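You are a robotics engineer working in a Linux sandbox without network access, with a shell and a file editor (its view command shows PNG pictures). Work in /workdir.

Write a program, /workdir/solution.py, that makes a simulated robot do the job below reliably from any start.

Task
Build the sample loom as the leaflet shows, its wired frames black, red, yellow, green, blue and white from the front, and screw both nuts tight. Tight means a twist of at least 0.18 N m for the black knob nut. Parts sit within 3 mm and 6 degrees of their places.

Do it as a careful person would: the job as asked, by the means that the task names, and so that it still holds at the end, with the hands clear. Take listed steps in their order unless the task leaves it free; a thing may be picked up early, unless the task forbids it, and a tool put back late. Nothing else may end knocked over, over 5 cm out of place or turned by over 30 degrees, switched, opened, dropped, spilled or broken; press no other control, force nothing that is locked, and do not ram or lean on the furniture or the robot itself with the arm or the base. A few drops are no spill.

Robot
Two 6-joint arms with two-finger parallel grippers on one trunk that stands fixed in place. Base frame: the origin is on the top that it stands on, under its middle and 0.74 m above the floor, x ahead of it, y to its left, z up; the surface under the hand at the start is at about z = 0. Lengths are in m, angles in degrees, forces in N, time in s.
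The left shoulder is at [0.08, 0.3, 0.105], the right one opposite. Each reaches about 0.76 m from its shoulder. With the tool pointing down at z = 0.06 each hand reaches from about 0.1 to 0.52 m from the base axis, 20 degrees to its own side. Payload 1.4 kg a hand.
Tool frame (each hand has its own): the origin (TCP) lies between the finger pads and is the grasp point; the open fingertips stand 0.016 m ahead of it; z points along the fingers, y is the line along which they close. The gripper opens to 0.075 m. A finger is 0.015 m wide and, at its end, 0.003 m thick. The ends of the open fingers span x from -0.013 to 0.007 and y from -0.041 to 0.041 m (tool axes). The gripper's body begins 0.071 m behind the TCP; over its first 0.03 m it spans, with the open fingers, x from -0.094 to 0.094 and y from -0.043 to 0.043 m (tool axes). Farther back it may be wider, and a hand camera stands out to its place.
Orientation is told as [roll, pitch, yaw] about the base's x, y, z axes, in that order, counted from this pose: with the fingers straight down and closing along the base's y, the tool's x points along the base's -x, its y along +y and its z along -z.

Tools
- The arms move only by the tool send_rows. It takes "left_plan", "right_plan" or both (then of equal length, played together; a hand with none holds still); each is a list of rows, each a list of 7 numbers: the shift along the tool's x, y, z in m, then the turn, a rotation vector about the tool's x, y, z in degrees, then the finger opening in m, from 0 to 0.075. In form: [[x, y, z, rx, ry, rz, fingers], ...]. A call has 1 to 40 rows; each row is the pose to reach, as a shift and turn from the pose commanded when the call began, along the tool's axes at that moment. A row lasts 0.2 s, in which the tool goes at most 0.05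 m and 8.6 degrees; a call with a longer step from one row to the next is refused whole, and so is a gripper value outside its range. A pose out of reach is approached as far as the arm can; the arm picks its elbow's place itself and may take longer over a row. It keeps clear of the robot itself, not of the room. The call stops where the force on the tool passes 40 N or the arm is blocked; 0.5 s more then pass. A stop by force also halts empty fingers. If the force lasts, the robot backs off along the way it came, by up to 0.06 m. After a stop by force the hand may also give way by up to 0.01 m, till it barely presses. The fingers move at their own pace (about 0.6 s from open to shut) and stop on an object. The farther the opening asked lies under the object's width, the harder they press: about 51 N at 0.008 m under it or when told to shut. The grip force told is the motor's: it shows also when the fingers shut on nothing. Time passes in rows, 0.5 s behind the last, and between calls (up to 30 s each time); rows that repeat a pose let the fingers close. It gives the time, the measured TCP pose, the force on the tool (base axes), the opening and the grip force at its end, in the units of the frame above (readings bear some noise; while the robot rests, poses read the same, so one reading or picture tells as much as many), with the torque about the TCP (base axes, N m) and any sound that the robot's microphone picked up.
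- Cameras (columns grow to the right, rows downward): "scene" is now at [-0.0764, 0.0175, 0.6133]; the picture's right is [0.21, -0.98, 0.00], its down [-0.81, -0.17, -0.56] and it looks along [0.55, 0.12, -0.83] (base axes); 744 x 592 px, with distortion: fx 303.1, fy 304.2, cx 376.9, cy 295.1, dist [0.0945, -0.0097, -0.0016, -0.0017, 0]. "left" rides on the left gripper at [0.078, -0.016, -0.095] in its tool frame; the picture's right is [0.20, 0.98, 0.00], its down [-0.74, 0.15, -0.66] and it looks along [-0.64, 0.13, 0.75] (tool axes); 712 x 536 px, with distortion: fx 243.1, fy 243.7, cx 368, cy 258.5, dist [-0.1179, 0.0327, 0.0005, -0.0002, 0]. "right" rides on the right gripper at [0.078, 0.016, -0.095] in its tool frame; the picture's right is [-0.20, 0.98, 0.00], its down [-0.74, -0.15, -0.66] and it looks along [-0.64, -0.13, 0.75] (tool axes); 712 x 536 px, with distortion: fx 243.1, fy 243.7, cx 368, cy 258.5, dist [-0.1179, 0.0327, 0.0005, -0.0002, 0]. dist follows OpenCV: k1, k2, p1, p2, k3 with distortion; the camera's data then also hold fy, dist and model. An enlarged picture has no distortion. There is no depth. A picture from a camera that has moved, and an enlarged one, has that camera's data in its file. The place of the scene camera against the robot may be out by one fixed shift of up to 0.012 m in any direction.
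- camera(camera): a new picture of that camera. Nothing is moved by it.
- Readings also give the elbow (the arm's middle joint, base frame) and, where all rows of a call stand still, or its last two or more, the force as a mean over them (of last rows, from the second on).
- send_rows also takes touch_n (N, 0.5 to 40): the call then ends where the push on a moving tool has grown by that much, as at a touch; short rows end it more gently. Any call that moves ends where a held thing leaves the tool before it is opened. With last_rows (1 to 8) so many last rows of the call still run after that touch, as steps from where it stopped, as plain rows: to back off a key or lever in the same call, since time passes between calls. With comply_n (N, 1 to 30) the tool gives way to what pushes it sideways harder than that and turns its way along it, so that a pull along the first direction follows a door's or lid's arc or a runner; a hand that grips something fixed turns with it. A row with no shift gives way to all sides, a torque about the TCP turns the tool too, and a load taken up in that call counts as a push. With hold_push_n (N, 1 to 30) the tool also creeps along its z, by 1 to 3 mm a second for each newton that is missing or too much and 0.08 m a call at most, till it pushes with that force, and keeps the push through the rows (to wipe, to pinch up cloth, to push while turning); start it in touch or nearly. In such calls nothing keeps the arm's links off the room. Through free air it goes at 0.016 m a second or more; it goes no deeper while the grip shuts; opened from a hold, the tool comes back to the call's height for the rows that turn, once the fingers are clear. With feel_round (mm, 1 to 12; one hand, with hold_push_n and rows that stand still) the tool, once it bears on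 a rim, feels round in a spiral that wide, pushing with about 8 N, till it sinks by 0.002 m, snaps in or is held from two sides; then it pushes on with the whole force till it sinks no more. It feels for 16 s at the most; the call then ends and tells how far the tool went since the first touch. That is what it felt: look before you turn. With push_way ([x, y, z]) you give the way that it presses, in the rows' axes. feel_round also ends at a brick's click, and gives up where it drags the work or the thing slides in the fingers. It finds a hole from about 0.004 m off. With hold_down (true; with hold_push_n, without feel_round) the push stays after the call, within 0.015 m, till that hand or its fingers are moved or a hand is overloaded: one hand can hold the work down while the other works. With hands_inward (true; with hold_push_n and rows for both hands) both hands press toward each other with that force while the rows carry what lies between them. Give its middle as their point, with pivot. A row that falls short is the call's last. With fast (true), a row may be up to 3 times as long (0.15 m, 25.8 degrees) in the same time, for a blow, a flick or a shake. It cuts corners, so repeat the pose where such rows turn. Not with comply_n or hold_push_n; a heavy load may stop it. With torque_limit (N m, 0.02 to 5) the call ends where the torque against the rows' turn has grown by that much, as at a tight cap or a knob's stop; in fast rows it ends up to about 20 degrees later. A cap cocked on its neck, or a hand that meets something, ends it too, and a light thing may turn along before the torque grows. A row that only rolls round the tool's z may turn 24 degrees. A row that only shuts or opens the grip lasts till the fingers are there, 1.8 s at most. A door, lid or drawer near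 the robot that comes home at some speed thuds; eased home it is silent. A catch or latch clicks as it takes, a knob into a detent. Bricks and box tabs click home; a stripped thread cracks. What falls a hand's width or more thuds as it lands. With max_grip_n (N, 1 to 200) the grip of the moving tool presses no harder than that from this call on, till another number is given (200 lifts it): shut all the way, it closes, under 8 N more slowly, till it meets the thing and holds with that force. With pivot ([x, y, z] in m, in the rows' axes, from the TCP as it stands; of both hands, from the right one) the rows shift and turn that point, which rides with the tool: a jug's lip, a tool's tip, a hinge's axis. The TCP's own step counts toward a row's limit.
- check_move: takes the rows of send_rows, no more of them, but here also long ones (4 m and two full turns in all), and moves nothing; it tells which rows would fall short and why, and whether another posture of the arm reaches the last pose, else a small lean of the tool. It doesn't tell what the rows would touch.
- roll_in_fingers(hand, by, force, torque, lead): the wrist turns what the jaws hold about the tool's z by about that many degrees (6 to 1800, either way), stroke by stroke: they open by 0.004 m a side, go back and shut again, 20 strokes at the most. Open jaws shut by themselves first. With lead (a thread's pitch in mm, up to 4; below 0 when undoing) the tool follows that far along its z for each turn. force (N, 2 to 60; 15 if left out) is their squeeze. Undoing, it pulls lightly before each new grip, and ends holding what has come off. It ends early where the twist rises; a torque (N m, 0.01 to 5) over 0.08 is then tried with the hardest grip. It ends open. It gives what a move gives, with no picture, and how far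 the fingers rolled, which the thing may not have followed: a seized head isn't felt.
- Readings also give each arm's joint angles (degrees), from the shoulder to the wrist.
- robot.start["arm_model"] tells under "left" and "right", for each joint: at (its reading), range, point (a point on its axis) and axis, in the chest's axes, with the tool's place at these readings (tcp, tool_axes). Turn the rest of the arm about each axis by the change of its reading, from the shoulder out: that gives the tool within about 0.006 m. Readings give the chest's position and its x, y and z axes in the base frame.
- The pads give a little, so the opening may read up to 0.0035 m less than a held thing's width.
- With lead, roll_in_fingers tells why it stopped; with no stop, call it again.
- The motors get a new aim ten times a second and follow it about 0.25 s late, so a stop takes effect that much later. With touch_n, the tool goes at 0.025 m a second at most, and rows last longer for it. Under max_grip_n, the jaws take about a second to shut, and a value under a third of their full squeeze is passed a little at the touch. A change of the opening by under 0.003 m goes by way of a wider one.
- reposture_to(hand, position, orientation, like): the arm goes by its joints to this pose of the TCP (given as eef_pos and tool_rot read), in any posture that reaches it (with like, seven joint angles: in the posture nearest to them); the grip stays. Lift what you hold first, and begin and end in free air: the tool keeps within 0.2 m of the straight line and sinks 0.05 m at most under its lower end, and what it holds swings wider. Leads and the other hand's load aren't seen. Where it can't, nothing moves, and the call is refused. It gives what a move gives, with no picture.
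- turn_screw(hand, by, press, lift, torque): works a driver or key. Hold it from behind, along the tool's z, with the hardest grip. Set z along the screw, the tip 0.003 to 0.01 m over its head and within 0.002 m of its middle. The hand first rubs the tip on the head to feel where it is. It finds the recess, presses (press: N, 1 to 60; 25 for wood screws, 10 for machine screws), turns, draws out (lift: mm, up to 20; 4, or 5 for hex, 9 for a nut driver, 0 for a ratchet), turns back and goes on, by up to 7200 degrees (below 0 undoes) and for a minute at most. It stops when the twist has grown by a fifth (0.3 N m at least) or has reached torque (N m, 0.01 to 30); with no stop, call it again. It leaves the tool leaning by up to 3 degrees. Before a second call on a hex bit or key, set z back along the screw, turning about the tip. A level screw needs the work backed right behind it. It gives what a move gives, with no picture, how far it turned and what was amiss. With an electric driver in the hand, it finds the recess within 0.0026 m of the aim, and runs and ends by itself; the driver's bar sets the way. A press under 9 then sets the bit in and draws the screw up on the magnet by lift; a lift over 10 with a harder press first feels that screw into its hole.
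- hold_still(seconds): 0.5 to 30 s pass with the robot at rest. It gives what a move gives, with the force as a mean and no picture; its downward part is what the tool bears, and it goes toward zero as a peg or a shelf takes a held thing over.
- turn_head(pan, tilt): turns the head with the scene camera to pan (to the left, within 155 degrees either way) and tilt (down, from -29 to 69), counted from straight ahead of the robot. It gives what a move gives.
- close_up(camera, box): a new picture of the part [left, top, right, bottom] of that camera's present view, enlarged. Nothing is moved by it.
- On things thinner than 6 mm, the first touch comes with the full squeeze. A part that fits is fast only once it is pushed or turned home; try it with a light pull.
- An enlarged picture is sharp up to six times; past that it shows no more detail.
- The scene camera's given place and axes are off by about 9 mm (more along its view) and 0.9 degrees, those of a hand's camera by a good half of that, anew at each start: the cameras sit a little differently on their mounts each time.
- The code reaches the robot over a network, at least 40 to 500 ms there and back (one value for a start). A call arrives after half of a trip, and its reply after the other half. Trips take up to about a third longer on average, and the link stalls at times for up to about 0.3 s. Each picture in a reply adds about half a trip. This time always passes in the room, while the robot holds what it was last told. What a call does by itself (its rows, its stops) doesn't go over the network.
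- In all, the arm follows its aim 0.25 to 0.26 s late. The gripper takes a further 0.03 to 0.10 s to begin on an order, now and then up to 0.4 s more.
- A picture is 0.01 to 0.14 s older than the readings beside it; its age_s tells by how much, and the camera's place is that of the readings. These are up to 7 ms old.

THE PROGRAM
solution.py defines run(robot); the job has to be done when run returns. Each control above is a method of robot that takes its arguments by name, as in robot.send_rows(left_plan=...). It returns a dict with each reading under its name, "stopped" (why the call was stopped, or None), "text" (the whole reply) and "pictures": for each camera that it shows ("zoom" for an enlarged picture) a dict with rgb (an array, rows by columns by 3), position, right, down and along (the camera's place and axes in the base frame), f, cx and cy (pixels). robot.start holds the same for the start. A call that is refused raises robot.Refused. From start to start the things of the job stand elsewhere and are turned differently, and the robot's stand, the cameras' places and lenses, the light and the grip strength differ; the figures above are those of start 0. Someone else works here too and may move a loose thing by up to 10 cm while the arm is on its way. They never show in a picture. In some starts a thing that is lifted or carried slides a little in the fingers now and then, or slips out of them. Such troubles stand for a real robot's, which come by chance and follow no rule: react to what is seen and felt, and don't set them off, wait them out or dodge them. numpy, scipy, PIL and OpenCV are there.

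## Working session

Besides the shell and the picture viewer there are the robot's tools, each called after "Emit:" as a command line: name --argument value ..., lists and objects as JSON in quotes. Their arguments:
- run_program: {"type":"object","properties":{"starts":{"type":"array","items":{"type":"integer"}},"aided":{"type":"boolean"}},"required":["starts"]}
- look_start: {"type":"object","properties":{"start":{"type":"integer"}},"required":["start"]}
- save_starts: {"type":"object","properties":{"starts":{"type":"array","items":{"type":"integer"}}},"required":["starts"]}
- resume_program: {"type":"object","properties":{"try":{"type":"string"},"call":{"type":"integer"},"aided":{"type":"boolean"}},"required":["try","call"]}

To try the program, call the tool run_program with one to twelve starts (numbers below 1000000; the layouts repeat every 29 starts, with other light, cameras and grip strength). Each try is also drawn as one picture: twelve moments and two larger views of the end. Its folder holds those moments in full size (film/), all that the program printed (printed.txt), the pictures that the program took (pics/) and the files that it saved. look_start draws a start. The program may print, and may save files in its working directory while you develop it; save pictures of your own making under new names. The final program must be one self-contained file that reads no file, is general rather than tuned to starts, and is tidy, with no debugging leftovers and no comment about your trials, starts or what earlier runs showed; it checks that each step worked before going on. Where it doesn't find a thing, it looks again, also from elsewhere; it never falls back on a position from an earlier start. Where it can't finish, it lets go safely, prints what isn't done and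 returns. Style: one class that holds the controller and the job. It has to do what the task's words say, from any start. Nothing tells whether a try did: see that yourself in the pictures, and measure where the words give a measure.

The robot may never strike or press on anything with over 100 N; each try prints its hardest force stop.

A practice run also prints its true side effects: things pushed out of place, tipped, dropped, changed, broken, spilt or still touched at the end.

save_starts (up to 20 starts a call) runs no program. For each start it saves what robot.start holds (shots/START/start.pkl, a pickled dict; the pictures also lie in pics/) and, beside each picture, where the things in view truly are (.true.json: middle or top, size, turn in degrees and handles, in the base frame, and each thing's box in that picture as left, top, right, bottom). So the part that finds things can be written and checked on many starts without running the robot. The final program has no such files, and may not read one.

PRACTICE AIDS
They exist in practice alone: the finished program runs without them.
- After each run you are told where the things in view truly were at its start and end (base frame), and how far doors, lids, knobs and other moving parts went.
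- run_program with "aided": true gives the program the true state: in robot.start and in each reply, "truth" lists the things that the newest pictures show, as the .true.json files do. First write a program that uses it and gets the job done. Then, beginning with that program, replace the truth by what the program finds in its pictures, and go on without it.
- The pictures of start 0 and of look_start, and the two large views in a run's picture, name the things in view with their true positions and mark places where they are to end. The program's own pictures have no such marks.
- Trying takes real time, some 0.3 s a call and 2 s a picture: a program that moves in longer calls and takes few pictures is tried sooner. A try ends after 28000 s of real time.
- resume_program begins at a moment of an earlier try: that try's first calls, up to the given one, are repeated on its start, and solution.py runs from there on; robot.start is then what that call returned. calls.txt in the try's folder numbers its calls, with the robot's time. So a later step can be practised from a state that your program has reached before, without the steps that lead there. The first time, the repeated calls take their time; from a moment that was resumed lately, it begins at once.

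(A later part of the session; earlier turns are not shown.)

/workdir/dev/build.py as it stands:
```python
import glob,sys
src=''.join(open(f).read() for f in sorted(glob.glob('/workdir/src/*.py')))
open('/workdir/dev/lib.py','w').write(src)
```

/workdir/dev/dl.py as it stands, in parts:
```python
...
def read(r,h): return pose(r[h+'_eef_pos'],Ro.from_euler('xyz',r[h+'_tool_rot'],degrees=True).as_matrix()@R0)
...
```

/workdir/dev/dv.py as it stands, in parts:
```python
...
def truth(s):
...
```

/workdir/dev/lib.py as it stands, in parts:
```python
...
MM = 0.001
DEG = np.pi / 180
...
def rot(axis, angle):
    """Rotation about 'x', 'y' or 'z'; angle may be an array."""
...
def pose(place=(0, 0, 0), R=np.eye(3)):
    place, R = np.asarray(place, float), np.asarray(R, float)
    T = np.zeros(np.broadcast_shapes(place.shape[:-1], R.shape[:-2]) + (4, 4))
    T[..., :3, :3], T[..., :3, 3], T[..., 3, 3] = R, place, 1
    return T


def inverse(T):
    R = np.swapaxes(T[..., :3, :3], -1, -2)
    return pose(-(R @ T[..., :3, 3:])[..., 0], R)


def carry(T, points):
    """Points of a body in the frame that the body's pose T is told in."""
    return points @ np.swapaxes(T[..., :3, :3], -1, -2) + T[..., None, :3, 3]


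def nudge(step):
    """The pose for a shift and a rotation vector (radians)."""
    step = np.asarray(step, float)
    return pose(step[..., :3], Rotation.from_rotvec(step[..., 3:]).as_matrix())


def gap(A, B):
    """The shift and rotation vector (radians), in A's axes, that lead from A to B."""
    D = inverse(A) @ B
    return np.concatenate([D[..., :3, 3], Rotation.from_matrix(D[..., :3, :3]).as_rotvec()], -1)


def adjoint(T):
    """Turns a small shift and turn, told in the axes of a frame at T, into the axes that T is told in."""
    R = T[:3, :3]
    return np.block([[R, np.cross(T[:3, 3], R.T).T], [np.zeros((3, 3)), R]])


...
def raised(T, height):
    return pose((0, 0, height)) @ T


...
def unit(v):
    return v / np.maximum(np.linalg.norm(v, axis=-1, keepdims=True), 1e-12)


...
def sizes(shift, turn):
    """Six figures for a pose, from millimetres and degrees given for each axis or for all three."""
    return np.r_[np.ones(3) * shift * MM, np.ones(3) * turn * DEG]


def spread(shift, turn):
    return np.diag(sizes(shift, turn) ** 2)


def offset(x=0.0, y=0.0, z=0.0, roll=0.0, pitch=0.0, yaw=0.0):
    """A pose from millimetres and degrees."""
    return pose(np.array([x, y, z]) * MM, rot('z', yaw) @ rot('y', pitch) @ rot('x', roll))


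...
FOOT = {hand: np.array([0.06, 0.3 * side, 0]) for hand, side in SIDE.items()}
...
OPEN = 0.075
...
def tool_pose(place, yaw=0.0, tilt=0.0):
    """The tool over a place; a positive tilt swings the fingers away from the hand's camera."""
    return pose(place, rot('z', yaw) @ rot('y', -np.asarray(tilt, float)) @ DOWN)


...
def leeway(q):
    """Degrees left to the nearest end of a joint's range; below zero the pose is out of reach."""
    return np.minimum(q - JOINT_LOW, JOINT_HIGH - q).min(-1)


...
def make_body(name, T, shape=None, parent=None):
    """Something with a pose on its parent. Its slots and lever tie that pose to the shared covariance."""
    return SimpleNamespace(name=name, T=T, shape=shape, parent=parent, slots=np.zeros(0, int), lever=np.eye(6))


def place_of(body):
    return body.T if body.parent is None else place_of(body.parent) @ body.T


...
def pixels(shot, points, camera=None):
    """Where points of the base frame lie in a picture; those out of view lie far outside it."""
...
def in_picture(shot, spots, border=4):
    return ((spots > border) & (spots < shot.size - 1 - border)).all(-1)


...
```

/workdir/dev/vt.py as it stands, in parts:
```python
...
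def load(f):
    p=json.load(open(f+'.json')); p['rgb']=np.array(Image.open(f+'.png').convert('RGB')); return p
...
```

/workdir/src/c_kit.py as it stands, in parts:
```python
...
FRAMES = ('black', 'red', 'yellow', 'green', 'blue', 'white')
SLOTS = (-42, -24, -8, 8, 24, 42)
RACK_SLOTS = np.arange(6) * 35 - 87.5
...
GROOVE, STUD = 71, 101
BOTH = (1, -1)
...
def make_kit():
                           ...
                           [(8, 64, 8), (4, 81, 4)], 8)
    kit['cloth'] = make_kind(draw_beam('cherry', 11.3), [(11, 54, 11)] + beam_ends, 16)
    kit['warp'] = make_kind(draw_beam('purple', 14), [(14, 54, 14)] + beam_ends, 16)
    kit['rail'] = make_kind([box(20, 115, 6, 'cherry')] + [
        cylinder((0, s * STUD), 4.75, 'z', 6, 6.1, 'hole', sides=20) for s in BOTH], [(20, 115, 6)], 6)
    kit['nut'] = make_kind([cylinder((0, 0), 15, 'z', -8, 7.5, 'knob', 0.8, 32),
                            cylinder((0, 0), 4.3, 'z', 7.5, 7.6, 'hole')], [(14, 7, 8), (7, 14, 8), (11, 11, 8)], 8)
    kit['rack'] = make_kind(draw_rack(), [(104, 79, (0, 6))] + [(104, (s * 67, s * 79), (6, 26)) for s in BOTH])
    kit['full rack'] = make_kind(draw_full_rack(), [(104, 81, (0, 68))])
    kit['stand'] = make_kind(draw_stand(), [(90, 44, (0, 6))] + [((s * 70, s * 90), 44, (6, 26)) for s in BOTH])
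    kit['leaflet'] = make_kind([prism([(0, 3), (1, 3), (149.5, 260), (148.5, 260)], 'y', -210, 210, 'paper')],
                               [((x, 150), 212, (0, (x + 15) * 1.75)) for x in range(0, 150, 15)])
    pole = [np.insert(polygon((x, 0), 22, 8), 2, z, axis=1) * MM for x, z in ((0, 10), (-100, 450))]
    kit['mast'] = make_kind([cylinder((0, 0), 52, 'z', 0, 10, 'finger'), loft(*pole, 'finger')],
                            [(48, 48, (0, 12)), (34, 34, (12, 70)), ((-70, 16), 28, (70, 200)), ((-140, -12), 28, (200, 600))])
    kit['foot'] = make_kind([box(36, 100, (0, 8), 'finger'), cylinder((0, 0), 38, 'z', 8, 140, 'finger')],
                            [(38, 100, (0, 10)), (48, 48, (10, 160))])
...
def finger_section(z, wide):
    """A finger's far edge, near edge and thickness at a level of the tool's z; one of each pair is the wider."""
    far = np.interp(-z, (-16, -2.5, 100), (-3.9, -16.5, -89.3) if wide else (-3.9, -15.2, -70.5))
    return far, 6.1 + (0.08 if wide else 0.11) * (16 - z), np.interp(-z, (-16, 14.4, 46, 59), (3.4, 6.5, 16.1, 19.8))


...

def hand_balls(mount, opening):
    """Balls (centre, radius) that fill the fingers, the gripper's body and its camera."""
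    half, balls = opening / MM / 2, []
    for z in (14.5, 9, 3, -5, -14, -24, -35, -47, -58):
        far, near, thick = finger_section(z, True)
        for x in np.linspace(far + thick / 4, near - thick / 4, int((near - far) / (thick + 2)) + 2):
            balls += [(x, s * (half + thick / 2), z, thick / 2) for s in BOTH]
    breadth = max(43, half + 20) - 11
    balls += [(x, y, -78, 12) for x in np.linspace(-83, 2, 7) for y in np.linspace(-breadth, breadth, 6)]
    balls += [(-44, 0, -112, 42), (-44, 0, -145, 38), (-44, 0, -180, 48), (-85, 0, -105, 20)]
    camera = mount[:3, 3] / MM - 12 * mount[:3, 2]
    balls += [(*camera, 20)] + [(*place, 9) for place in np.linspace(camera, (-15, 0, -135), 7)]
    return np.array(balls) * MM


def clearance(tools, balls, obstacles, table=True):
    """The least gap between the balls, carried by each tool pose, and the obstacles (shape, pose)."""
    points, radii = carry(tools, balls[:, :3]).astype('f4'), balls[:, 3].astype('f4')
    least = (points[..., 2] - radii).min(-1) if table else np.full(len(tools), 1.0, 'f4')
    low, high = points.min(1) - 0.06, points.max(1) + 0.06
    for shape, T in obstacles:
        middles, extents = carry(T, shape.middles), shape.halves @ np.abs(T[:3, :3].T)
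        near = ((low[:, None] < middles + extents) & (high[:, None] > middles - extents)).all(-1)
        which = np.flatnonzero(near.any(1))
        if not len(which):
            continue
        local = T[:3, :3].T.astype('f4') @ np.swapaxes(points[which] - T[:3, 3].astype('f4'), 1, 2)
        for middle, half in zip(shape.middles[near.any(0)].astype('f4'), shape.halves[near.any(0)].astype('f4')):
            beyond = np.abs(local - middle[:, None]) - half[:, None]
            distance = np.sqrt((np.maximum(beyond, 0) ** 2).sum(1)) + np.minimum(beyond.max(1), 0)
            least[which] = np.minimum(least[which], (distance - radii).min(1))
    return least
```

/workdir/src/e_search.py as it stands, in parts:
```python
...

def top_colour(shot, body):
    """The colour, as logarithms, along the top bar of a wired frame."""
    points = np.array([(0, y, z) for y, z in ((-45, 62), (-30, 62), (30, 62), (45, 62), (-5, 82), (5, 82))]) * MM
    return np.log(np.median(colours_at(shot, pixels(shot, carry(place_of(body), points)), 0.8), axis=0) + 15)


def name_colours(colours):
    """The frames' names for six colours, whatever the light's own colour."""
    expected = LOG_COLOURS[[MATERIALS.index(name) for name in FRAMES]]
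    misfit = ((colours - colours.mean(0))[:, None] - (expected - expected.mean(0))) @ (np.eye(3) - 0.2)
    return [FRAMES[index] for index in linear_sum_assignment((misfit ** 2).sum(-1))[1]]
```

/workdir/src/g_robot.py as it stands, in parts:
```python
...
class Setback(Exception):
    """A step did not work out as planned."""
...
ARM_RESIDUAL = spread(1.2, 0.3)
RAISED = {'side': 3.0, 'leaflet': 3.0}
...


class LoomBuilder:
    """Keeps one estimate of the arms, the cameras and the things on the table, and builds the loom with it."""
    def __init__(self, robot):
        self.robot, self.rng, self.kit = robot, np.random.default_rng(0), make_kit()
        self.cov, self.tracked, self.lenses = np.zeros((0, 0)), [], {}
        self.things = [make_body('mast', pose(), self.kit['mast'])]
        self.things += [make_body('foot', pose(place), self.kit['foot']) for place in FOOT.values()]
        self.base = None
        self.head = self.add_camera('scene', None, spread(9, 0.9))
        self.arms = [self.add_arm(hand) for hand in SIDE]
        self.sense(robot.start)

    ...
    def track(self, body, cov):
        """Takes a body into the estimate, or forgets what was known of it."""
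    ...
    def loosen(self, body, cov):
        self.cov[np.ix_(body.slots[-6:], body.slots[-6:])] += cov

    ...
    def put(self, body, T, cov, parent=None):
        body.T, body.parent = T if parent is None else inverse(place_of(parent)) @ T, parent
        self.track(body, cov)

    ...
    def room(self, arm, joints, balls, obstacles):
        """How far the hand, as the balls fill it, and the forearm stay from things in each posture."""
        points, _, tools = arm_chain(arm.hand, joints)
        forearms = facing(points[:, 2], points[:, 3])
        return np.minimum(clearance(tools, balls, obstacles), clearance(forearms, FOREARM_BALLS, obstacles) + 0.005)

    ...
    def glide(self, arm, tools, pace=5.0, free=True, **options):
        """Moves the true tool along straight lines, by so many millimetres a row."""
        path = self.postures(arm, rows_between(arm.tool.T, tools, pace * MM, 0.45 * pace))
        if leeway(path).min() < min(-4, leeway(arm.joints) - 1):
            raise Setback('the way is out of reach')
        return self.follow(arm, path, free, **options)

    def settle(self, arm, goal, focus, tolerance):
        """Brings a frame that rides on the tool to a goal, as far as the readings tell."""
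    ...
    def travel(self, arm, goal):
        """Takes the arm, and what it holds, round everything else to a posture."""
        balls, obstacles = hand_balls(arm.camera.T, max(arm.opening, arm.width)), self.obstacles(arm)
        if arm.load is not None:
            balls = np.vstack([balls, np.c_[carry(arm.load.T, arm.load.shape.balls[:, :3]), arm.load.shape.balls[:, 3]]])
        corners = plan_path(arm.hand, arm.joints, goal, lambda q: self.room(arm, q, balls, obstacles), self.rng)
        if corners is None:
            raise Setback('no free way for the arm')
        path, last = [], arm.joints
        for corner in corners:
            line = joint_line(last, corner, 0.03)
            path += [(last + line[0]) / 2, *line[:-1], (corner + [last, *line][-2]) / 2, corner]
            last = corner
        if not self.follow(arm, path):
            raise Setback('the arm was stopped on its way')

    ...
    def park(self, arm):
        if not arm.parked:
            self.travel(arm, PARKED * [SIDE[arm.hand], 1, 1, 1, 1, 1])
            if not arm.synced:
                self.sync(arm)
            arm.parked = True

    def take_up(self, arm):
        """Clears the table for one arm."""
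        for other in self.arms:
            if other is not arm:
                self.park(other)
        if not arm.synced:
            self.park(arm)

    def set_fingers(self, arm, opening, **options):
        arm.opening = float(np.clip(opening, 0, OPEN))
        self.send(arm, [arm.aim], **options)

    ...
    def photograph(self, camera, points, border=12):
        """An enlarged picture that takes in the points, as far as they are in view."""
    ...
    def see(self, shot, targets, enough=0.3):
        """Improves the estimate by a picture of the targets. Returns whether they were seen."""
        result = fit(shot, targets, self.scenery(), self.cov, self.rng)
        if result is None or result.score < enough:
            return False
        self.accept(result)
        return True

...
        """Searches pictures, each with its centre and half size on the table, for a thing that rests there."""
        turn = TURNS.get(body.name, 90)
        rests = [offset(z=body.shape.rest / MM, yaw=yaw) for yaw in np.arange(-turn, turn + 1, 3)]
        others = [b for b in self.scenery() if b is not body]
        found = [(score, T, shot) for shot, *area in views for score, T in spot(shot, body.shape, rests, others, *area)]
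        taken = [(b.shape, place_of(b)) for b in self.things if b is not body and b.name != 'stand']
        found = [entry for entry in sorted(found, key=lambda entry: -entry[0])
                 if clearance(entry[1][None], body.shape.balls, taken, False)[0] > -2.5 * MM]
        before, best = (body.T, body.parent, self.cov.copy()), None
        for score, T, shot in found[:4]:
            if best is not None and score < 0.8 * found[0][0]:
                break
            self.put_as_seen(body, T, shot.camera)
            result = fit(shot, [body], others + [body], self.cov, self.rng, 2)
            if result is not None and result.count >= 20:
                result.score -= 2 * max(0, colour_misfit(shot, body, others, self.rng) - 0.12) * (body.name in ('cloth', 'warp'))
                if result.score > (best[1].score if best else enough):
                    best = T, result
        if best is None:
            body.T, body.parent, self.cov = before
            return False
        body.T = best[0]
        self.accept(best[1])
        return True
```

```bash
cd /workdir; cat > src/f_grips.py <<'E'


# ---------------------------------------------------------------- grips

def holds(name):
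    """Where a part can be pinched: place, heading of the tool, width, height of the fingertips' lowest corner, cost."""
    if name == 'side':
        return [((x, 0, z), 0, 12, z - 12, abs(x) * 0.02 + (103 - z) * 0.01) for x in (-32, -16, 0, 16, 32) for z in (103, 85)]
    if name in FRAMES:
        return [((0, 0, 72), 90, 6, 64, 0), ((0, 0, 68), 90, 6, 55, 0), ((0, 0, 73), 0, 22, 65, 0.6)]
    if name == 'nut':
        return [((0, 0, 1), 0, 30, -4.5, 0)]
    width, reach, depths = {'bar': (16, 45, (5,)), 'rail': (40, 60, (3.5,)), 'cloth': (22.6, 30, (8, 5.5, 3.5)),
                            'warp': (28, 30, (9, 6, 3.5))}[name]
    return [((0, y, 1), 90, width, -depth, abs(y) * 0.03 + (depths[0] - depth) * 0.4)
            for y in np.linspace(-reach, reach, 7) for depth in depths]


def symmetries(name):
    """Turns that leave a part as it is, as far as gripping and fitting it go, and what each costs."""
    rolls = range(-40, 41, 8) if name in ('cloth', 'warp') else (0,)
    turns = list(itertools.product(range(0, 360, 10 if name == 'nut' else 180), rolls))
    return np.array([offset(yaw=yaw, pitch=roll) for yaw, roll in turns]), np.array([0.02 * abs(roll) for _, roll in turns])


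def make_grips(name, shape, mount):
    """The tool's poses, in a part's frame, in which the fingers hold it and nothing else of the hand meets it."""
    grips = []
    for place, yaw, width, lowest, cost in holds(name):
        tilts = np.arange(-35, 61, 5)
        tools = tool_pose(np.zeros(3), yaw, tilts)
        tips, pads = carry(tools, np.array([(-3.9, 0, 16), (6.1, 0, 16)]) * MM), carry(tools, np.array([(0, 0, 9)]) * MM)
        tools[:, :2, 3] = np.array(place[:2]) * MM - pads[:, 0, :2]
        tools[:, 2, 3] = lowest * MM - tips[..., 2].min(1)
        fingers, housing = hand_balls(mount, (width + 2) * MM)
        clear = ((clearance(tools, fingers, [(shape, pose())], False) > 0)
                 & (clearance(tools, housing, [(shape, pose())], False) > 4 * MM))
        costs = cost + 0.015 * np.abs(tilts - 10) + 0.08 * np.maximum(0, tilts - 45)
        grips.append(SimpleNamespace(tools=tools[clear], width=width * MM, costs=costs[clear]))
    return [grip for grip in grips if len(grip.tools)]


def withdrawn(tools, distance):
    """Tool poses moved up, but square to the fingers' closing line, so that these pass a part on both sides."""
    closing = tools[..., :3, 1]
    way = unit([0, 0, 1] - closing * closing[..., 2:])
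    return pose(tools[..., :3, 3] + way * np.asarray(distance)[..., None] / np.maximum(way[..., 2:], 0.5), tools[..., :3, :3])


def height_to_clear(tools, shape, T):
    """How far the tool has to rise for its fingertips to be well above a part."""
    tips = carry(tools, np.array([(0, 0, 0.016)]))[..., 0, 2]
    return np.clip(carry(T, shape.corners)[:, 2].max() + 0.022 - tips, 0.025, 0.09)
E
python - <<'E'
p='/workdir/src/c_kit.py';s=open(p).read()
a=s.index('def hand_balls');b=s.index('def clearance')
s=s[:a]+'''def hand_balls(mount, opening):
    """Balls (centre, radius) that fill the fingers, and others that fill the gripper's body and its camera."""
    half, fingers = opening / MM / 2, []
    for z in (14.5, 9, 3, -5, -14, -24, -35, -47, -58):
        far, near, thick = finger_section(z, True)
        for x in np.linspace(far + thick / 4, near - thick / 4, int((near - far) / (thick + 2)) + 2):
            fingers += [(x, s * (half + thick / 2), z, thick / 2) for s in BOTH]
    breadth = max(43, half + 20) - 11
    housing = [(x, y, -78, 12) for x in np.linspace(-83, 2, 7) for y in np.linspace(-breadth, breadth, 6)]
    housing += [(-44, 0, -112, 42), (-44, 0, -145, 38), (-44, 0, -180, 48), (-85, 0, -105, 20)]
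    camera = mount[:3, 3] / MM - 12 * mount[:3, 2]
    housing += [(*camera, 20)] + [(*place, 9) for place in np.linspace(camera, (-15, 0, -135), 7)]
    return np.array(fingers) * MM, np.array(housing) * MM


'''+s[b:]
open(p,'w').write(s)
p='/workdir/src/g_robot.py';s=open(p).read()
s=s.replace("balls, obstacles = hand_balls(arm.camera.T, max(arm.opening, arm.width)), self.obstacles(arm)","balls, obstacles = np.vstack(hand_balls(arm.camera.T, max(arm.opening, arm.width))), self.obstacles(arm)")
s=s.replace("""TURNS = {'base': 30, 'full rack': 12, 'stand': 12, 'leaflet': 9, 'nut': 0}
""","""USUAL_TURNS = {'base': 15, 'full rack': 9, 'stand': 9, 'leaflet': 9, 'side': 12, 'nut': 0}
SURE = {'cloth': 0.4, 'stand': 0.42, 'bar': 0.55, 'rail': 0.55, 'nut': 0.55}
""")
s=s.replace("def find(self, body, views, enough=0.45):","def find(self, body, views, any_turn=False):").replace("turn = TURNS.get(body.name, 90)","turn = 90 if any_turn and body.name != 'nut' else USUAL_TURNS.get(body.name, 90)").replace("best[1].score if best else enough)","best[1].score if best else SURE.get(body.name, 0.45))")
s=s.replace("        self.base = None\n","        self.base, self.sides, self.lost = None, [], []\n")
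open(p,'w').write(s)
E
cat > src/h_look.py <<'E'

    def calibrate_mounts(self):
        """Finds how each camera sits on its hand by the open fingers in the first pictures."""
        for arm in self.arms:
            self.see(self.lenses[arm.hand], arm.fingers)

    def overview(self):
        """Enlarged pictures of the whole table from the head, with both arms out of the way."""
        for arm in self.arms:
            self.park(arm)
        centres, half = [np.array([0.36, y, 0]) for y in (-0.26, 0.17, 0.6)], np.array([0.33, 0.23])
        corners = np.array([(x, y, 0) for x in BOTH for y in BOTH]) * np.r_[half + [0, 0.04], 0]
        return [(self.photograph(self.head, centre + corners, 0), centre, half) for centre in centres]

    def look_from(self, arm, centre, turn=0.0):
        """Brings a hand's camera over a place of the table and returns a view of it, or None."""
        self.take_up(arm)
        way = centre[:2] - FOOT[arm.hand][:2]
        bearing = np.arctan2(way[1], way[0]) / DEG + turn
        tools = np.array([tool_pose(centre * [1, 1, 0] + rot('z', bearing + yaw) @ [-back, 0, z], bearing + yaw, tilt)
                          for yaw in (0, 30, -30) for back in (0.06, 0.12, 0.18, 0.24) for z in (0.19, 0.23)
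                          for tilt in (0, 10, 20, 30)])
        joints, cameras = self.postures(arm, tools), tools @ arm.camera.T
        sight = unit(centre - cameras[:, :3, 3])
        aimed = (sight * (cameras @ offset(roll=14))[:, :3, 2]).sum(1)
        cost = -sight[:, 2] * -1.0 - 3 * aimed + np.linalg.norm(centre - cameras[:, :3, 3], axis=1)
        balls = np.vstack(hand_balls(arm.camera.T, OPEN))
        cost[(leeway(joints) < 4) | (self.room(arm, joints, balls, self.obstacles(arm)) < 0.02)] = np.inf
        if np.isinf(cost.min()):
            return None
        if arm.load is None:
            arm.opening = OPEN
        self.travel(arm, joints[cost.argmin()])
        half = np.array([0.15, 0.15])
        corners = np.array([(x, y, 0) for x in BOTH for y in BOTH]) * np.r_[half + 0.04, 0]
        return self.photograph(arm.camera, centre + corners, 0), centre * [1, 1, 0], half

    def add_thing(self, name):
        body = self.track(make_body(name, pose(), self.kit[name]), np.zeros((6, 6)))
        body.seated, body.shunned = False, []
        return body

    def search(self, views, any_turn=False):
        """Looks for the things that are lost, and takes in those that show."""
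        for body in list(self.lost):
            if self.find(body, views, any_turn):
                self.lost = [b for b in self.lost if b is not body]
                self.things.append(body)
                if body.name == 'full rack':
                    self.name_frames(body, min(views, key=lambda view: np.linalg.norm(view[1] - body.T[:3, 3]))[0])

    def name_frames(self, rack, shot):
        rack.name, rack.shape = 'rack', self.kit['rack']
        places = [rack.T @ offset(x=x, z=6) for x in RACK_SLOTS]
        for name, T in zip(name_colours(np.array([top_colour(shot, T) for T in places])), places):
            self.things.append(self.add_thing(name))
            self.put(self.things[-1], T, spread([0.4, 1.5, 0.3], [0.3, 1.2, 0.3]), rack)

    def hunt(self, wanted):
        """Looks for lost things from the head and then from the hands, until none of the wanted names is lost."""
        def missing():
            return [body for body in self.lost if body.name in wanted]

        if missing():
            views = self.overview()
            self.search(views)
            if missing():
                self.search(views, True)
        last = [body.T[:3, 3] for body in missing() if body.T[:3, 3].any()]
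        hidden = [place_of(body)[:3, 3] + [0.06, 0.08, 0] for body in self.things if body.name in ('side', 'base', 'rack')]
        grid = [np.array([x, y, 0]) for y in (0.6, 0.4, 0.15, -0.15, -0.4) for x in (0.22, 0.45)]
        for centre in last + hidden + grid:
            if missing():
                view = self.look_from(self.arms[int(centre[1] < 0)], centre)
                if view is not None:
                    self.search([view], True)
        if missing():
            raise Setback('not found: ' + ', '.join(body.name for body in missing()))

    def survey(self):
        """Finds the kit, then shows the base to each hand, which tells how that arm's readings are off."""
        self.calibrate_mounts()
        self.lost = [self.add_thing(name) for name in KIT]
        self.base = self.lost[0]
        self.first_move()
        self.hunt(('base', 'full rack', 'side'))
        for arm in reversed(self.arms):
            for turn in (0, 25, -25):
                view = self.look_from(arm, self.base.T[:3, 3], turn)
                if view is not None and self.see(view[0], [self.base], 0.42):
                    break

    def first_move(self):
        """Lifts both hands clear of what may stand under them, before anything is known."""
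        for arm in self.arms:
            if not self.glide(arm, [arm.tool.T @ offset(z=-20), tool_pose(arm.tool.T[:3, 3] + [-0.015, 0, 0.085], 0, 20)], 16):
                raise Setback('the arm cannot rise')

    def inspect(self, arm, part):
        """Takes a close look at a part that is not held. Returns whether it is where it was thought to be."""
        around = carry(place_of(part), part.shape.balls[:, :3])
        shot = self.photograph(arm.camera, self.in_view(arm.camera, around), 25)
        return self.see(shot, [part], 0.3)

    def in_view(self, camera, points):
        shown = in_picture(self.lenses[camera.name], pixels(self.lenses[camera.name], points))
        return points[shown] if shown.any() else points

    def watch(self, job):
        """Measures the held part against the loom."""
        arm, part = job.arm, job.part
        self.loosen(part, spread(0.3, 0.25))
        marks = [self.base] + self.sides
        held = carry(place_of(part), part.shape.balls[:, :3])
        near = np.vstack([carry(place_of(body), body.shape.balls[:, :3]) for body in marks])
        near = near[np.linalg.norm(near[:, None] - held[::3], axis=2).min(1) < 0.06]
        found = []
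        for camera in (arm.camera, self.head):
            shot = self.photograph(camera, self.in_view(camera, np.vstack([held, near])))
            found.append(self.see(shot, marks) & self.see(shot, [part]))
        return any(found)
E
cat > src/i_plan.py <<'E'

    # ------------------------------------------------------------ planning

    def posture_costs(self, arm, stations, opening, obstacles):
        """What each of many ways to stand costs; a way is a tool pose in each of the stations."""
        joints = self.postures(arm, np.array(stations))
        spare = leeway(joints).min(0)
        costs = np.where(spare > 0, 0.12 * np.maximum(0, 20 - spare) + 0.3 * np.maximum(0, 7 - spare), np.inf)
        fingers, housing = hand_balls(arm.camera.T, opening)
        for tools, postures in zip(stations, joints):
            kept = np.flatnonzero(costs < np.inf)
            if len(kept):
                wide = self.room(arm, postures[kept], housing, obstacles) / MM
                close = np.minimum(clearance(tools[kept], fingers, obstacles, False), clearance(tools[kept], fingers, []) + 0.004) / MM
                crowded = 0.08 * np.maximum(0, 14 - wide) + 0.2 * np.maximum(0, 4 - close) + 0.4 * np.maximum(0, 5 - wide)
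                costs[kept] += np.where((wide > 1) & (close > -0.5), crowded, np.inf)
        return costs

    def plan(self, part, start, seat, stations):
        """The best arm and grip to take a part from the start through the stations, told from its seat; or None."""
        turns, turn_costs = symmetries(part.name)
        best = None
        for arm in self.arms:
            obstacles = [(body.shape, place_of(body)) for body in self.things if body is not part]
            for grip in make_grips(part.name, part.shape, arm.camera.T):
                held = (turns[:, None] @ grip.tools).reshape(-1, 4, 4)
                tools = start @ held
                rises = height_to_clear(tools, part.shape, start)
                taking = self.posture_costs(arm, [tools, withdrawn(tools, rises / 2), withdrawn(tools, rises)],
                                            grip.width + 0.009, obstacles).reshape(len(turns), -1) + turn_costs[:, None]
                if np.isinf(taking.min()):
                    continue
                ways = [seat @ station @ held for station in stations]
                ways.append(withdrawn(ways[-1], height_to_clear(ways[-1], part.shape, seat) - 0.01))
                giving = self.posture_costs(arm, ways, grip.width + 0.004, obstacles) + self.blindness(arm, part, held)
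                giving = giving.reshape(len(turns), -1) + turn_costs[:, None]
                costs = grip.costs + taking.min(0) + giving.min(0) + 0.2 * arm.parked
                costs += [sum(2.0 for hand, T in part.shunned if hand == arm.hand and np.abs(T - tool).max() < 0.1)
                          for tool in grip.tools]
                k = costs.argmin()
                if costs[k] < (best.cost if best else np.inf):
                    first, second = turns[taking[:, k].argmin()], turns[giving[:, k].argmin()]
                    best = SimpleNamespace(arm=arm, part=part, cost=costs[k], width=grip.width, hold=grip.tools[k],
                                           grip=first @ grip.tools[k], turn=first @ inverse(second))
        return best

    def blindness(self, arm, part, tools):
        """A cost for the ends of a held part that the hand's camera would not see."""
        low, high = part.shape.low, part.shape.high
        ends = np.diag(np.arange(3) == np.argmax(high - low)) @ np.array([low, high]).T * 0.87
        ends = ends.T + [0, 0, low[2]]
        lens = self.lenses[arm.hand]
        spots = pixels(lens, carry(inverse(tools @ arm.camera.T), ends), pose())
        return 0.7 * (~in_picture(lens, spots, 25)).sum(1)

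    def widest(self, job, tools, most):
        """How wide the fingers can open at the tool poses without coming near other things."""
        obstacles = self.obstacles(job.arm, job.part)
        for extra in np.arange(most, 0.005, -0.002):
            fingers = hand_balls(job.arm.camera.T, job.width + extra)[0]
            if min(clearance(tools, fingers, obstacles, False).min() - 0.003, clearance(tools, fingers, []).min()) > 0:
                break
        return min(OPEN, job.width + extra)
E
cat > src/j_job.py <<'E'

    # ------------------------------------------------------------ taking and giving

    def lose(self, part):
        part.T, part.parent = place_of(part), None
        self.things = [body for body in self.things if body is not part]
        self.lost.append(part)

    def pick(self, job):
        arm, part = job.arm, job.part
        self.take_up(arm)
        tool = place_of(part) @ job.grip
        rise = height_to_clear(tool, part.shape, place_of(part))
        arm.opening = self.widest(job, withdrawn(np.array([tool] * 2), [0, 0.012]), 0.024)
        self.travel(arm, self.postures(arm, withdrawn(tool, rise)))
        self.loosen(part, spread([1.5, 1.5, 0.2], [0.2, 0.2, 1.5]))
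        if not self.inspect(arm, part):
            self.lose(part)
            raise Setback('it is not where it was')
        focus = inverse(job.grip)
        self.settle(arm, withdrawn(place_of(part) @ job.grip, rise) @ focus, focus, sizes(2, 1.5))
        self.glide(arm, [withdrawn(place_of(part) @ job.grip, 0.003)], 8)
        if not self.inspect(arm, part):
            self.glide(arm, [withdrawn(arm.tool.T, rise)], 10)
            self.lose(part)
            raise Setback('it is not between the fingers')
        self.settle(arm, place_of(part), focus, sizes(1, 0.8))
        before = inverse(arm.tool.T) @ place_of(part)
        self.set_fingers(arm, 0)
        if not -0.005 < arm.width - job.width < 0.003:
            self.set_fingers(arm, job.width + 0.012)
            self.glide(arm, [withdrawn(arm.tool.T, rise)], 10)
            raise Setback('the fingers did not close on it')
        slip = gap(focus @ job.grip, before @ job.grip) * [1, 0, 1, 0, 1, 0]
        arm.load = part
        axes = adjoint(inverse(job.grip @ pose()))
        lever = adjoint(job.grip)
        self.put(part, arm.tool.T @ nudge(slip) @ focus, lever @ spread([1.5, 0.7, 1.5], [1.5, 2, 1.5]) @ lever.T, arm.tool)
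        self.glide(arm, [raised(arm.tool.T, 0.03)], 6)
        self.check_load(job)

    def check_load(self, job):
        """Makes sure that the part is still in the hand, and finds how it sits there."""
        arm, part, lever = job.arm, job.part, adjoint(job.grip)
        if arm.width < job.width - 0.005:
            arm.load = None
            self.lose(part)
            raise Setback('it slipped out of the fingers')
        shot = self.photograph(arm.camera, self.in_view(arm.camera, carry(place_of(part), part.shape.balls[:, :3])), 25)
        for doubt in (0.5, 2.5, 6):
            self.loosen(part, lever @ spread([doubt, 0.2, doubt], [0.3, 1.5 * doubt, 0.3]) @ lever.T)
            if self.see(shot, [part], 0.35):
                return

    def seat_of(self, job):
        """Where the part belongs; what lies across the side frames goes by where these really stand."""
        if job.part.name in ('side', 'rail', 'nut'):
            return self.base.T @ job.seat
        x, _, z = job.seat[:3, 3]
        right, left = sorted((carry(side.T, np.array([(x, 0, z - 0.016)]))[0] for side in self.sides), key=lambda p: p[1])
        middle = np.r_[(left + right)[:2] / 2, z]
        return self.base.T @ pose(middle, rot('z', np.arctan2(right[0] - left[0], left[1] - right[1]) / DEG))

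    def error(self, job, station):
        """The step from where the held part is to a station."""
        return gap(place_of(job.part) @ job.turn, self.seat_of(job) @ station)

    def tool_at(self, job, station):
        return self.seat_of(job) @ station @ inverse(job.part.T @ job.turn)

    def line_up(self, job, station, tolerance):
        """Looks and corrects until the held part is at a station."""
        for _ in range(5):
            if not self.watch(job):
                raise Setback('the part does not show against the loom')
            if (np.abs(self.error(job, station)) < tolerance).all():
                return
            self.settle(job.arm, self.seat_of(job) @ station, job.part.T @ job.turn, 0.8 * tolerance)

    def slide(self, job, stations, pace=3.0):
        """Leads the held part through stations where it may touch the loom, and measures what came of it."""
        self.glide(job.arm, [self.tool_at(job, station) for station in stations], pace, False)
        self.expect_shifts(job)
        if not self.watch(job):
            self.expect_shifts(job, 3)
            self.watch(job)

    def expect_shifts(self, job, scale=1):
        """Touching may have shifted the base, the side frames in their grooves and the part in the fingers."""
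        self.loosen(self.base, spread([scale, scale, 0], [0, 0, 0.3 * scale]))
        self.loosen(job.arm.tool, spread(0.5, 0.1))
        lever = adjoint(job.grip)
        self.loosen(job.part, lever @ spread([0.7 * scale, 0.2, 0.7 * scale], np.array([0.6, 1.5, 0.6]) * scale) @ lever.T)
        for side in self.sides:
            self.put(side, self.base.T @ offset(y=np.sign(side.T[1, 3]) * GROOVE, z=16), SIDE_PLAY, self.base)

    def stations(self, name, seat):
        """The poses, told from its seat, that a part's way has to allow for."""
        if name == 'side':
            lean = 7 * np.sign(seat[1, 3])
            return [offset(z=32, roll=lean), offset(z=15, roll=lean), offset()]
        return [offset(z=ENTRY[name] + 14), offset(z=ENTRY[name] / 2), offset()]

    def lower_side(self, job):
        """One corner goes into the groove first and is slid against its walls; the rest follows it down."""
        out, end = np.sign(job.seat[1, 3]), self.far_end(job, 0)
        corner = offset(x=124 * end, y=-6 * out)

        def station(back, aside, z, roll, pitch):
            return corner @ offset(-back * end, aside * out, z, roll * out, pitch * end) @ inverse(corner)

        self.line_up(job, station(3, 3, 14, 7, 4), sizes([1, 0.7, 1.5], [1.2, 0.7, 0.3]))
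        self.slide(job, [station(3, 3, 6, 7, 4), station(3, -2, 5, 7, 4), station(3, -1, -1, 3, 4),
                         station(-2.5, -0.5, -1, 2, 4)], 2)
        self.slide(job, [station(-1.5, 0, -1, 1, 2), station(-0.5, 0, -2, 0, 0)])

    def lower_across(self, job):
        """One end goes into its notch first and is moved up to its side frame, which leaves room for the other."""
        entry, end = ENTRY[job.part.name], self.far_end(job, 1)
        self.line_up(job, offset(y=-3 * end, z=entry + 8, roll=-3 * end), sizes([0.7, 1.2, 1.5], [0.8, 0.8, 0.4]))
        inside = offset(y=0.7 * end, z=max(entry - 14, 0))
        self.slide(job, [offset(y=-3 * end, z=entry - 0.5, roll=-3 * end), offset(y=1.3 * end, z=entry - 1, roll=-3 * end), inside], 2)
        if self.shortfall(job) > inside[2, 3] + 0.006:
            raise Setback('it did not enter the notches')
        self.slide(job, [offset(z=-1.5)], 5)

    def far_end(self, job, axis):
        """The end of the part, along an axis of the base, that the hand's camera looks toward."""
        return 1 if place_of(job.arm.camera)[:3, 2] @ self.base.T[:3, axis] > 0 else -1

    def shortfall(self, job):
        """How far the higher end of the part is above its seat."""
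        T = inverse(self.seat_of(job)) @ place_of(job.part) @ job.turn
        return T[2, 3] + (abs(T[2, 0]) * 0.124 if job.part.name == 'side' else abs(T[2, 1]) * 0.071)

    def release(self, job):
        arm, part = job.arm, job.part
        rise = height_to_clear(arm.tool.T, part.shape, place_of(part)) - 0.008
        opening = self.widest(job, withdrawn(np.array([arm.tool.T] * 2), [0, 0.012]), 0.016)
        arm.aim = arm.aim
        self.set_fingers(arm, opening)
        arm.load = None
        self.put(part, place_of(part), spread(1.5, 1.2), self.base)
        self.glide(arm, [withdrawn(arm.tool.T, rise)], 6, False)

    def fit_part(self, name, seat):
        self.hunt((name,))
        stations = self.stations(name, seat)
        jobs = [self.plan(part, place_of(part), self.base.T @ seat, stations)
                for part in self.things if part.name == name and not part.seated]
        if not any(jobs):
            raise Setback('no grip reaches both the part and its place')
        job = min(filter(None, jobs), key=lambda job: job.cost)
        job.seat = seat
        self.pick(job)
        self.travel(job.arm, self.postures(job.arm, self.tool_at(job, stations[0])))
        self.check_load(job)
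        self.expect_shifts(job)
        (self.lower_side if name == 'side' else self.lower_across)(job)
        if self.shortfall(job) > 0.003:
            raise Setback('it does not go down')
        self.release(job)
        self.loosen(self.base, spread([1, 1, 0], [0, 0, 0.3]))
        shot = self.photograph(job.arm.camera, self.in_view(job.arm.camera, carry(place_of(job.part), job.part.shape.balls[:, :3])), 25)
        self.see(shot, [self.base] + self.sides)
        self.see(shot, [job.part])
        job.part.seated = True
        self.put(job.part, self.seat_of(job) @ (pose() if name == 'side' else inverse(job.turn)), SIDE_PLAY, self.base)
        if name == 'side':
            self.sides.append(job.part)
E
python - <<'E'
p='/workdir/src/g_robot.py';s=open(p).read()
s=s.replace("RAISED = {","""SIDE_PLAY = spread([0.35, 0.35, 0.1], [0.5, 0.06, 0.12])
KIT = ('base', 'leaflet', 'full rack', 'side', 'side', 'warp', 'cloth', 'rail', 'bar', 'bar', 'nut', 'nut', 'stand')
STEPS = ([('side', offset(y=side * GROOVE, z=16)) for side in (-1, 1)]
         + [('warp', offset(80, z=51)), ('cloth', offset(-80, z=51)), ('bar', offset(111, z=68)), ('bar', offset(-111, z=68))]
         + [(name, offset(x, z=46)) for name, x in reversed(list(zip(FRAMES, SLOTS)))]
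         + [('rail', offset(z=137))] + [('nut', offset(y=side * STUD, z=151)) for side in (-1, 1)])
ENTRY = {'warp': 34, 'cloth': 34, 'bar': 20, 'rail': 24, 'nut': 12, **dict.fromkeys(FRAMES, 85)}
RAISED = {""")
open(p,'w').write(s)
p='/workdir/src/e_search.py';s=open(p).read()
s=s.replace("def top_colour(shot, body):","def top_colour(shot, T):").replace("pixels(shot, carry(place_of(body), points)), 0.8), axis=0)","pixels(shot, carry(T, points)), 0.8), axis=0)")
open(p,'w').write(s)
E
mv src/f_grips.py src/f1_grips.py; mv src/f_paths.py src/f2_paths.py; python dev/build.py; cat > dev/p3.py <<'E'
from dv import *
class R: pass
for s in map(int,sys.argv[1:]):
    r=R();r.start=pickle.load(open(f'/workdir/shots/{s}/start.pkl','rb'));b=LoomBuilder(r)
    for k,T in truth(s):
        x=b.add_thing(k);x.T=T;b.things.append(x)
    b.base=b.things[3];line=f'{s:2d}';t=time.time()
    for n,seat in STEPS:
        parts=[p for p in b.things if p.name==n and not p.seated]
        jobs=[j for j in[b.plan(p,p.T,b.base.T@seat,b.stations(n,seat)) for p in parts] if j]
        if jobs:
            j=min(jobs,key=lambda j:j.cost);p=j.part;tilt=np.degrees(np.arctan2(j.hold[2,0],-j.hold[2,2]))
            line+=f' {n[:3]}:{j.arm.hand[0]}{"y" if n in FRAMES and j.width>.01 else ""}{-tilt:.0f}/{j.cost:.1f}'
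        else: p=parts[0];line+=f' {n[:3]}:------'
        p.seated=True;p.T=b.base.T@seat
    print(line,f'{time.time()-t:.0f}s',flush=True)
E
cd dev; (python p3.py $(seq 0 14) > /tmp/o1 &  python p3.py $(seq 15 28) > /tmp/o2; wait); cat /tmp/o1 /tmp/o2
```

```text
 0 sid:l30/1.0 sid:l25/0.9 war:l20/0.5 clo:l15/0.1 bar:l40/1.4 bar:l5/0.9 whi:ly50/1.6 blu:ly55/2.1 gre:r50/2.7 yel:ly45/1.1 red:r45/1.5 bla:ry55/2.3 rai:l40/1.0 nut:l30/0.4 nut:l25/0.3 6s
 1 sid:l25/0.9 sid:l35/1.1 war:l20/0.3 clo:l10/0.2 bar:l-30/2.2 bar:l10/0.4 whi:ly30/0.9 blu:ly30/0.9 gre:ly35/1.0 yel:ly30/0.9 red:ly30/1.0 bla:ly40/1.0 rai:l-35/4.4 nut:l25/0.3 nut:l30/0.4 6s
 2 sid:l25/0.9 sid:l20/0.8 war:l20/0.5 clo:l15/0.1 bar:l40/1.9 bar:l10/0.0 whi:ly35/1.0 blu:ly40/1.0 gre:r55/2.8 yel:ly35/1.0 red:ly45/1.1 bla:ly55/2.1 rai:l40/1.9 nut:l25/0.4 nut:l25/0.3 6s
 3 sid:l45/1.3 sid:l35/1.1 war:r20/0.3 clo:r10/1.5 bar:r35/0.5 bar:l15/0.1 whi:ry40/1.0 blu:ry40/1.0 gre:ry35/1.6 yel:ry40/1.0 red:ry40/1.1 bla:ry45/1.1 rai:l40/0.4 nut:r40/0.6 nut:l25/0.3 6s
 4 sid:l25/0.9 sid:l20/0.8 war:l20/0.3 clo:l15/0.1 bar:l40/1.0 bar:l-0/1.2 whi:ly35/1.0 blu:ly40/1.0 gre:r55/2.8 yel:ly35/1.0 red:ly45/1.1 bla:ly55/2.1 rai:l40/2.0 nut:l25/0.3 nut:l25/0.3 6s
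 5 sid:l25/0.9 sid:l30/1.1 war:l25/0.4 clo:l15/0.1 bar:l-20/1.7 bar:l15/0.4 whi:ly30/0.9 blu:ly30/0.9 gre:ly35/1.0 yel:ly30/1.0 red:ly35/1.0 bla:ly40/1.0 rai:l35/4.6 nut:l25/0.3 nut:l25/0.3 6s
 6 sid:l30/1.0 sid:l25/0.9 war:l20/0.5 clo:l20/0.1 bar:l40/0.6 bar:l10/0.0 whi:ly50/1.6 blu:r50/1.9 gre:r45/2.4 yel:ly45/1.1 red:r45/1.5 bla:ry55/2.4 rai:l45/0.8 nut:l30/0.4 nut:l25/0.3 7s
 7 sid:l35/1.1 sid:l25/0.9 war:l20/0.3 clo:r15/0.1 bar:l40/1.5 bar:l10/0.0 whi:r45/1.5 blu:ry45/1.6 gre:r45/3.2 yel:r40/1.5 red:ry50/1.6 bla:ry50/1.6 rai:r40/0.6 nut:l35/0.5 nut:l25/0.3 7s
 8 sid:l25/0.9 sid:l20/0.8 war:l25/0.4 clo:l15/0.1 bar:l40/0.6 bar:l10/0.0 whi:ly35/1.0 blu:ly40/1.0 gre:r45/1.8 yel:ly35/1.0 red:ly45/1.1 bla:ly55/2.1 rai:l40/1.1 nut:l25/0.3 nut:l25/0.3 7s
 9 sid:l35/1.1 sid:l25/0.9 war:l20/0.3 clo:r15/0.1 bar:l35/0.5 bar:l5/1.0 whi:ry45/1.5 blu:ry45/1.4 gre:ry40/3.1 yel:r40/1.5 red:ry45/1.6 bla:ry50/1.6 rai:l40/0.4 nut:l30/0.4 nut:l25/0.3 6s
10 sid:l25/0.9 sid:l25/0.9 war:l20/0.6 clo:l15/0.1 bar:l40/1.5 bar:l10/0.0 whi:ly50/1.6 blu:ly55/2.1 gre:r50/2.6 yel:ly45/1.1 red:r45/1.5 bla:ry60/2.5 rai:l40/1.3 nut:l30/0.4 nut:l25/0.3 6s
11 sid:l40/1.1 sid:l30/1.0 war:r20/0.3 clo:l15/0.1 bar:l40/1.0 bar:l15/0.1 whi:ry45/1.1 blu:ry45/1.1 gre:ry40/2.3 yel:ry45/1.1 red:ry45/1.1 bla:ry45/1.2 rai:l40/0.4 nut:l35/0.5 nut:l25/0.3 6s
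12 sid:l25/0.9 sid:l20/0.8 war:l20/0.3 clo:l15/0.1 bar:l40/1.0 bar:l10/0.0 whi:ly35/1.0 blu:ly40/1.0 gre:r55/2.8 yel:ly35/1.0 red:ly45/1.1 bla:ly55/2.1 rai:l40/1.3 nut:l25/0.3 nut:l25/0.3 6s
13 sid:l25/0.9 sid:l20/0.8 war:r40/3.2 clo:r25/0.2 bar:l35/0.7 bar:l10/0.0 whi:ly35/1.0 blu:ly40/1.0 gre:r50/2.6 yel:ly35/1.0 red:ly45/1.1 bla:ly55/2.1 rai:l40/2.9 nut:l25/0.3 nut:l25/0.3 5s
14 sid:l25/0.9 sid:l35/1.1 war:l20/0.3 clo:l10/0.2 bar:l10/1.6 bar:l10/0.7 whi:ly30/0.9 blu:ly30/0.9 gre:ly35/1.0 yel:ly35/1.0 red:ly35/1.0 bla:ly40/1.0 rai:l35/5.5 nut:l25/0.3 nut:l25/0.3 6s
15 sid:l30/1.0 sid:l25/0.9 war:l20/0.2 clo:r15/0.1 bar:l30/0.4 bar:l10/0.0 whi:r45/1.2 blu:r45/1.4 gre:r45/2.3 yel:ly45/1.1 red:r45/1.5 bla:ry55/2.1 rai:l40/0.4 nut:l25/0.4 nut:l25/0.3 6s
16 sid:l30/1.0 sid:l25/1.2 war:l20/0.3 clo:r15/0.1 bar:l40/2.1 bar:l10/2.4 whi:ry50/1.6 blu:ry50/1.6 gre:r45/3.2 yel:r45/1.5 red:ry50/1.6 bla:ry50/1.8 rai:l45/0.8 nut:l30/0.4 nut:l25/0.3 6s
17 sid:l25/0.9 sid:l20/0.8 war:l20/0.3 clo:l15/0.1 bar:l40/1.1 bar:l10/0.2 whi:ly35/1.0 blu:ly40/1.0 gre:r50/2.6 yel:ly35/1.0 red:ly45/1.1 bla:ly55/2.1 rai:l40/1.7 nut:l25/0.3 nut:l25/0.3 6s
18 sid:l35/1.1 sid:l25/1.0 war:l25/0.5 clo:l15/0.1 bar:l35/0.7 bar:r35/0.4 whi:ry50/1.6 blu:ry45/1.3 gre:ry40/3.3 yel:ry45/1.2 red:ry45/1.2 bla:ry45/1.3 rai:l40/0.4 nut:l30/0.4 nut:l25/0.3 7s
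19 sid:l25/0.9 sid:l30/1.1 war:l20/0.5 clo:l10/0.2 bar:l-20/2.1 bar:l10/0.4 whi:ly30/0.9 blu:ly30/0.9 gre:ly35/1.0 yel:ly30/0.9 red:ly30/1.0 bla:ly40/1.0 rai:l35/4.8 nut:l25/0.3 nut:l25/0.3 6s
20 sid:l30/1.1 sid:l25/0.9 war:r25/0.4 clo:r15/0.1 bar:l40/0.6 bar:l10/0.0 whi:r45/1.4 blu:ry50/1.6 gre:r45/3.2 yel:r40/1.5 red:ry50/1.6 bla:ry50/1.7 rai:l40/0.9 nut:l30/0.4 nut:l25/0.3 7s
21 sid:l30/1.0 sid:l25/0.9 war:l20/0.4 clo:l15/0.1 bar:l40/0.6 bar:l10/0.0 whi:ly50/1.6 blu:r45/1.6 gre:r45/2.4 yel:ly45/1.1 red:r45/1.5 bla:ry50/2.0 rai:l40/0.9 nut:l30/0.4 nut:l25/0.3 7s
22 sid:l35/1.1 sid:l25/0.9 war:r20/1.5 clo:r15/0.1 bar:l35/0.5 bar:r15/0.1 whi:r45/1.4 blu:ry45/1.4 gre:r45/3.2 yel:r40/1.4 red:ry50/1.6 bla:ry50/1.7 rai:l40/0.4 nut:l30/0.4 nut:l25/0.3 6s
23 sid:l45/1.2 sid:l35/1.1 war:r25/0.4 clo:r15/0.1 bar:l40/0.6 bar:l15/0.1 whi:ry45/1.1 blu:ry40/1.0 gre:ry35/1.9 yel:ry40/1.0 red:ry40/1.0 bla:ry40/1.0 rai:l40/0.4 nut:l40/0.6 nut:l25/0.3 7s
24 sid:l40/1.1 sid:l55/2.2 war:l20/0.3 clo:l10/0.2 bar:l-0/3.4 bar:l10/0.8 whi:ly30/0.9 blu:ly30/0.9 gre:ly30/0.9 yel:ly30/0.9 red:ly30/0.9 bla:ly35/1.0 rai:l-15/6.8 nut:l25/0.3 nut:l25/0.3 6s
25 sid:l30/1.0 sid:l25/0.9 war:r25/0.4 clo:l20/0.1 bar:l35/0.6 bar:l10/0.0 whi:r45/1.4 blu:ry50/1.6 gre:r45/3.2 yel:r40/1.5 red:ry50/1.7 bla:ry50/2.0 rai:l45/1.0 nut:l30/0.4 nut:l25/0.3 6s
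26 sid:l35/1.1 sid:l25/0.9 war:l25/0.5 clo:r15/0.1 bar:l35/0.7 bar:l-0/3.1 whi:ry50/1.6 blu:ry45/1.3 gre:r45/3.3 yel:ry45/1.3 red:ry45/1.3 bla:ry45/1.4 rai:l40/0.5 nut:l30/0.4 nut:l25/0.3 6s
27 sid:l30/1.0 sid:l25/0.9 war:l20/0.3 clo:r20/0.1 bar:l45/0.8 bar:l10/0.0 whi:ry50/1.7 blu:ry50/1.6 gre:r45/3.2 yel:r45/1.5 red:ry50/1.6 bla:ry50/1.8 rai:l40/0.6 nut:l30/0.4 nut:l25/0.3 5s
28 sid:l25/0.9 sid:l20/0.8 war:l25/0.3 clo:l15/0.1 bar:l35/0.7 bar:l10/0.0 whi:ly35/1.0 blu:ly40/1.0 gre:r50/2.7 yel:ly35/1.0 red:ly45/1.1 bla:ly55/2.1 rai:l40/1.8 nut:l25/0.3 nut:l25/0.3 6s
```

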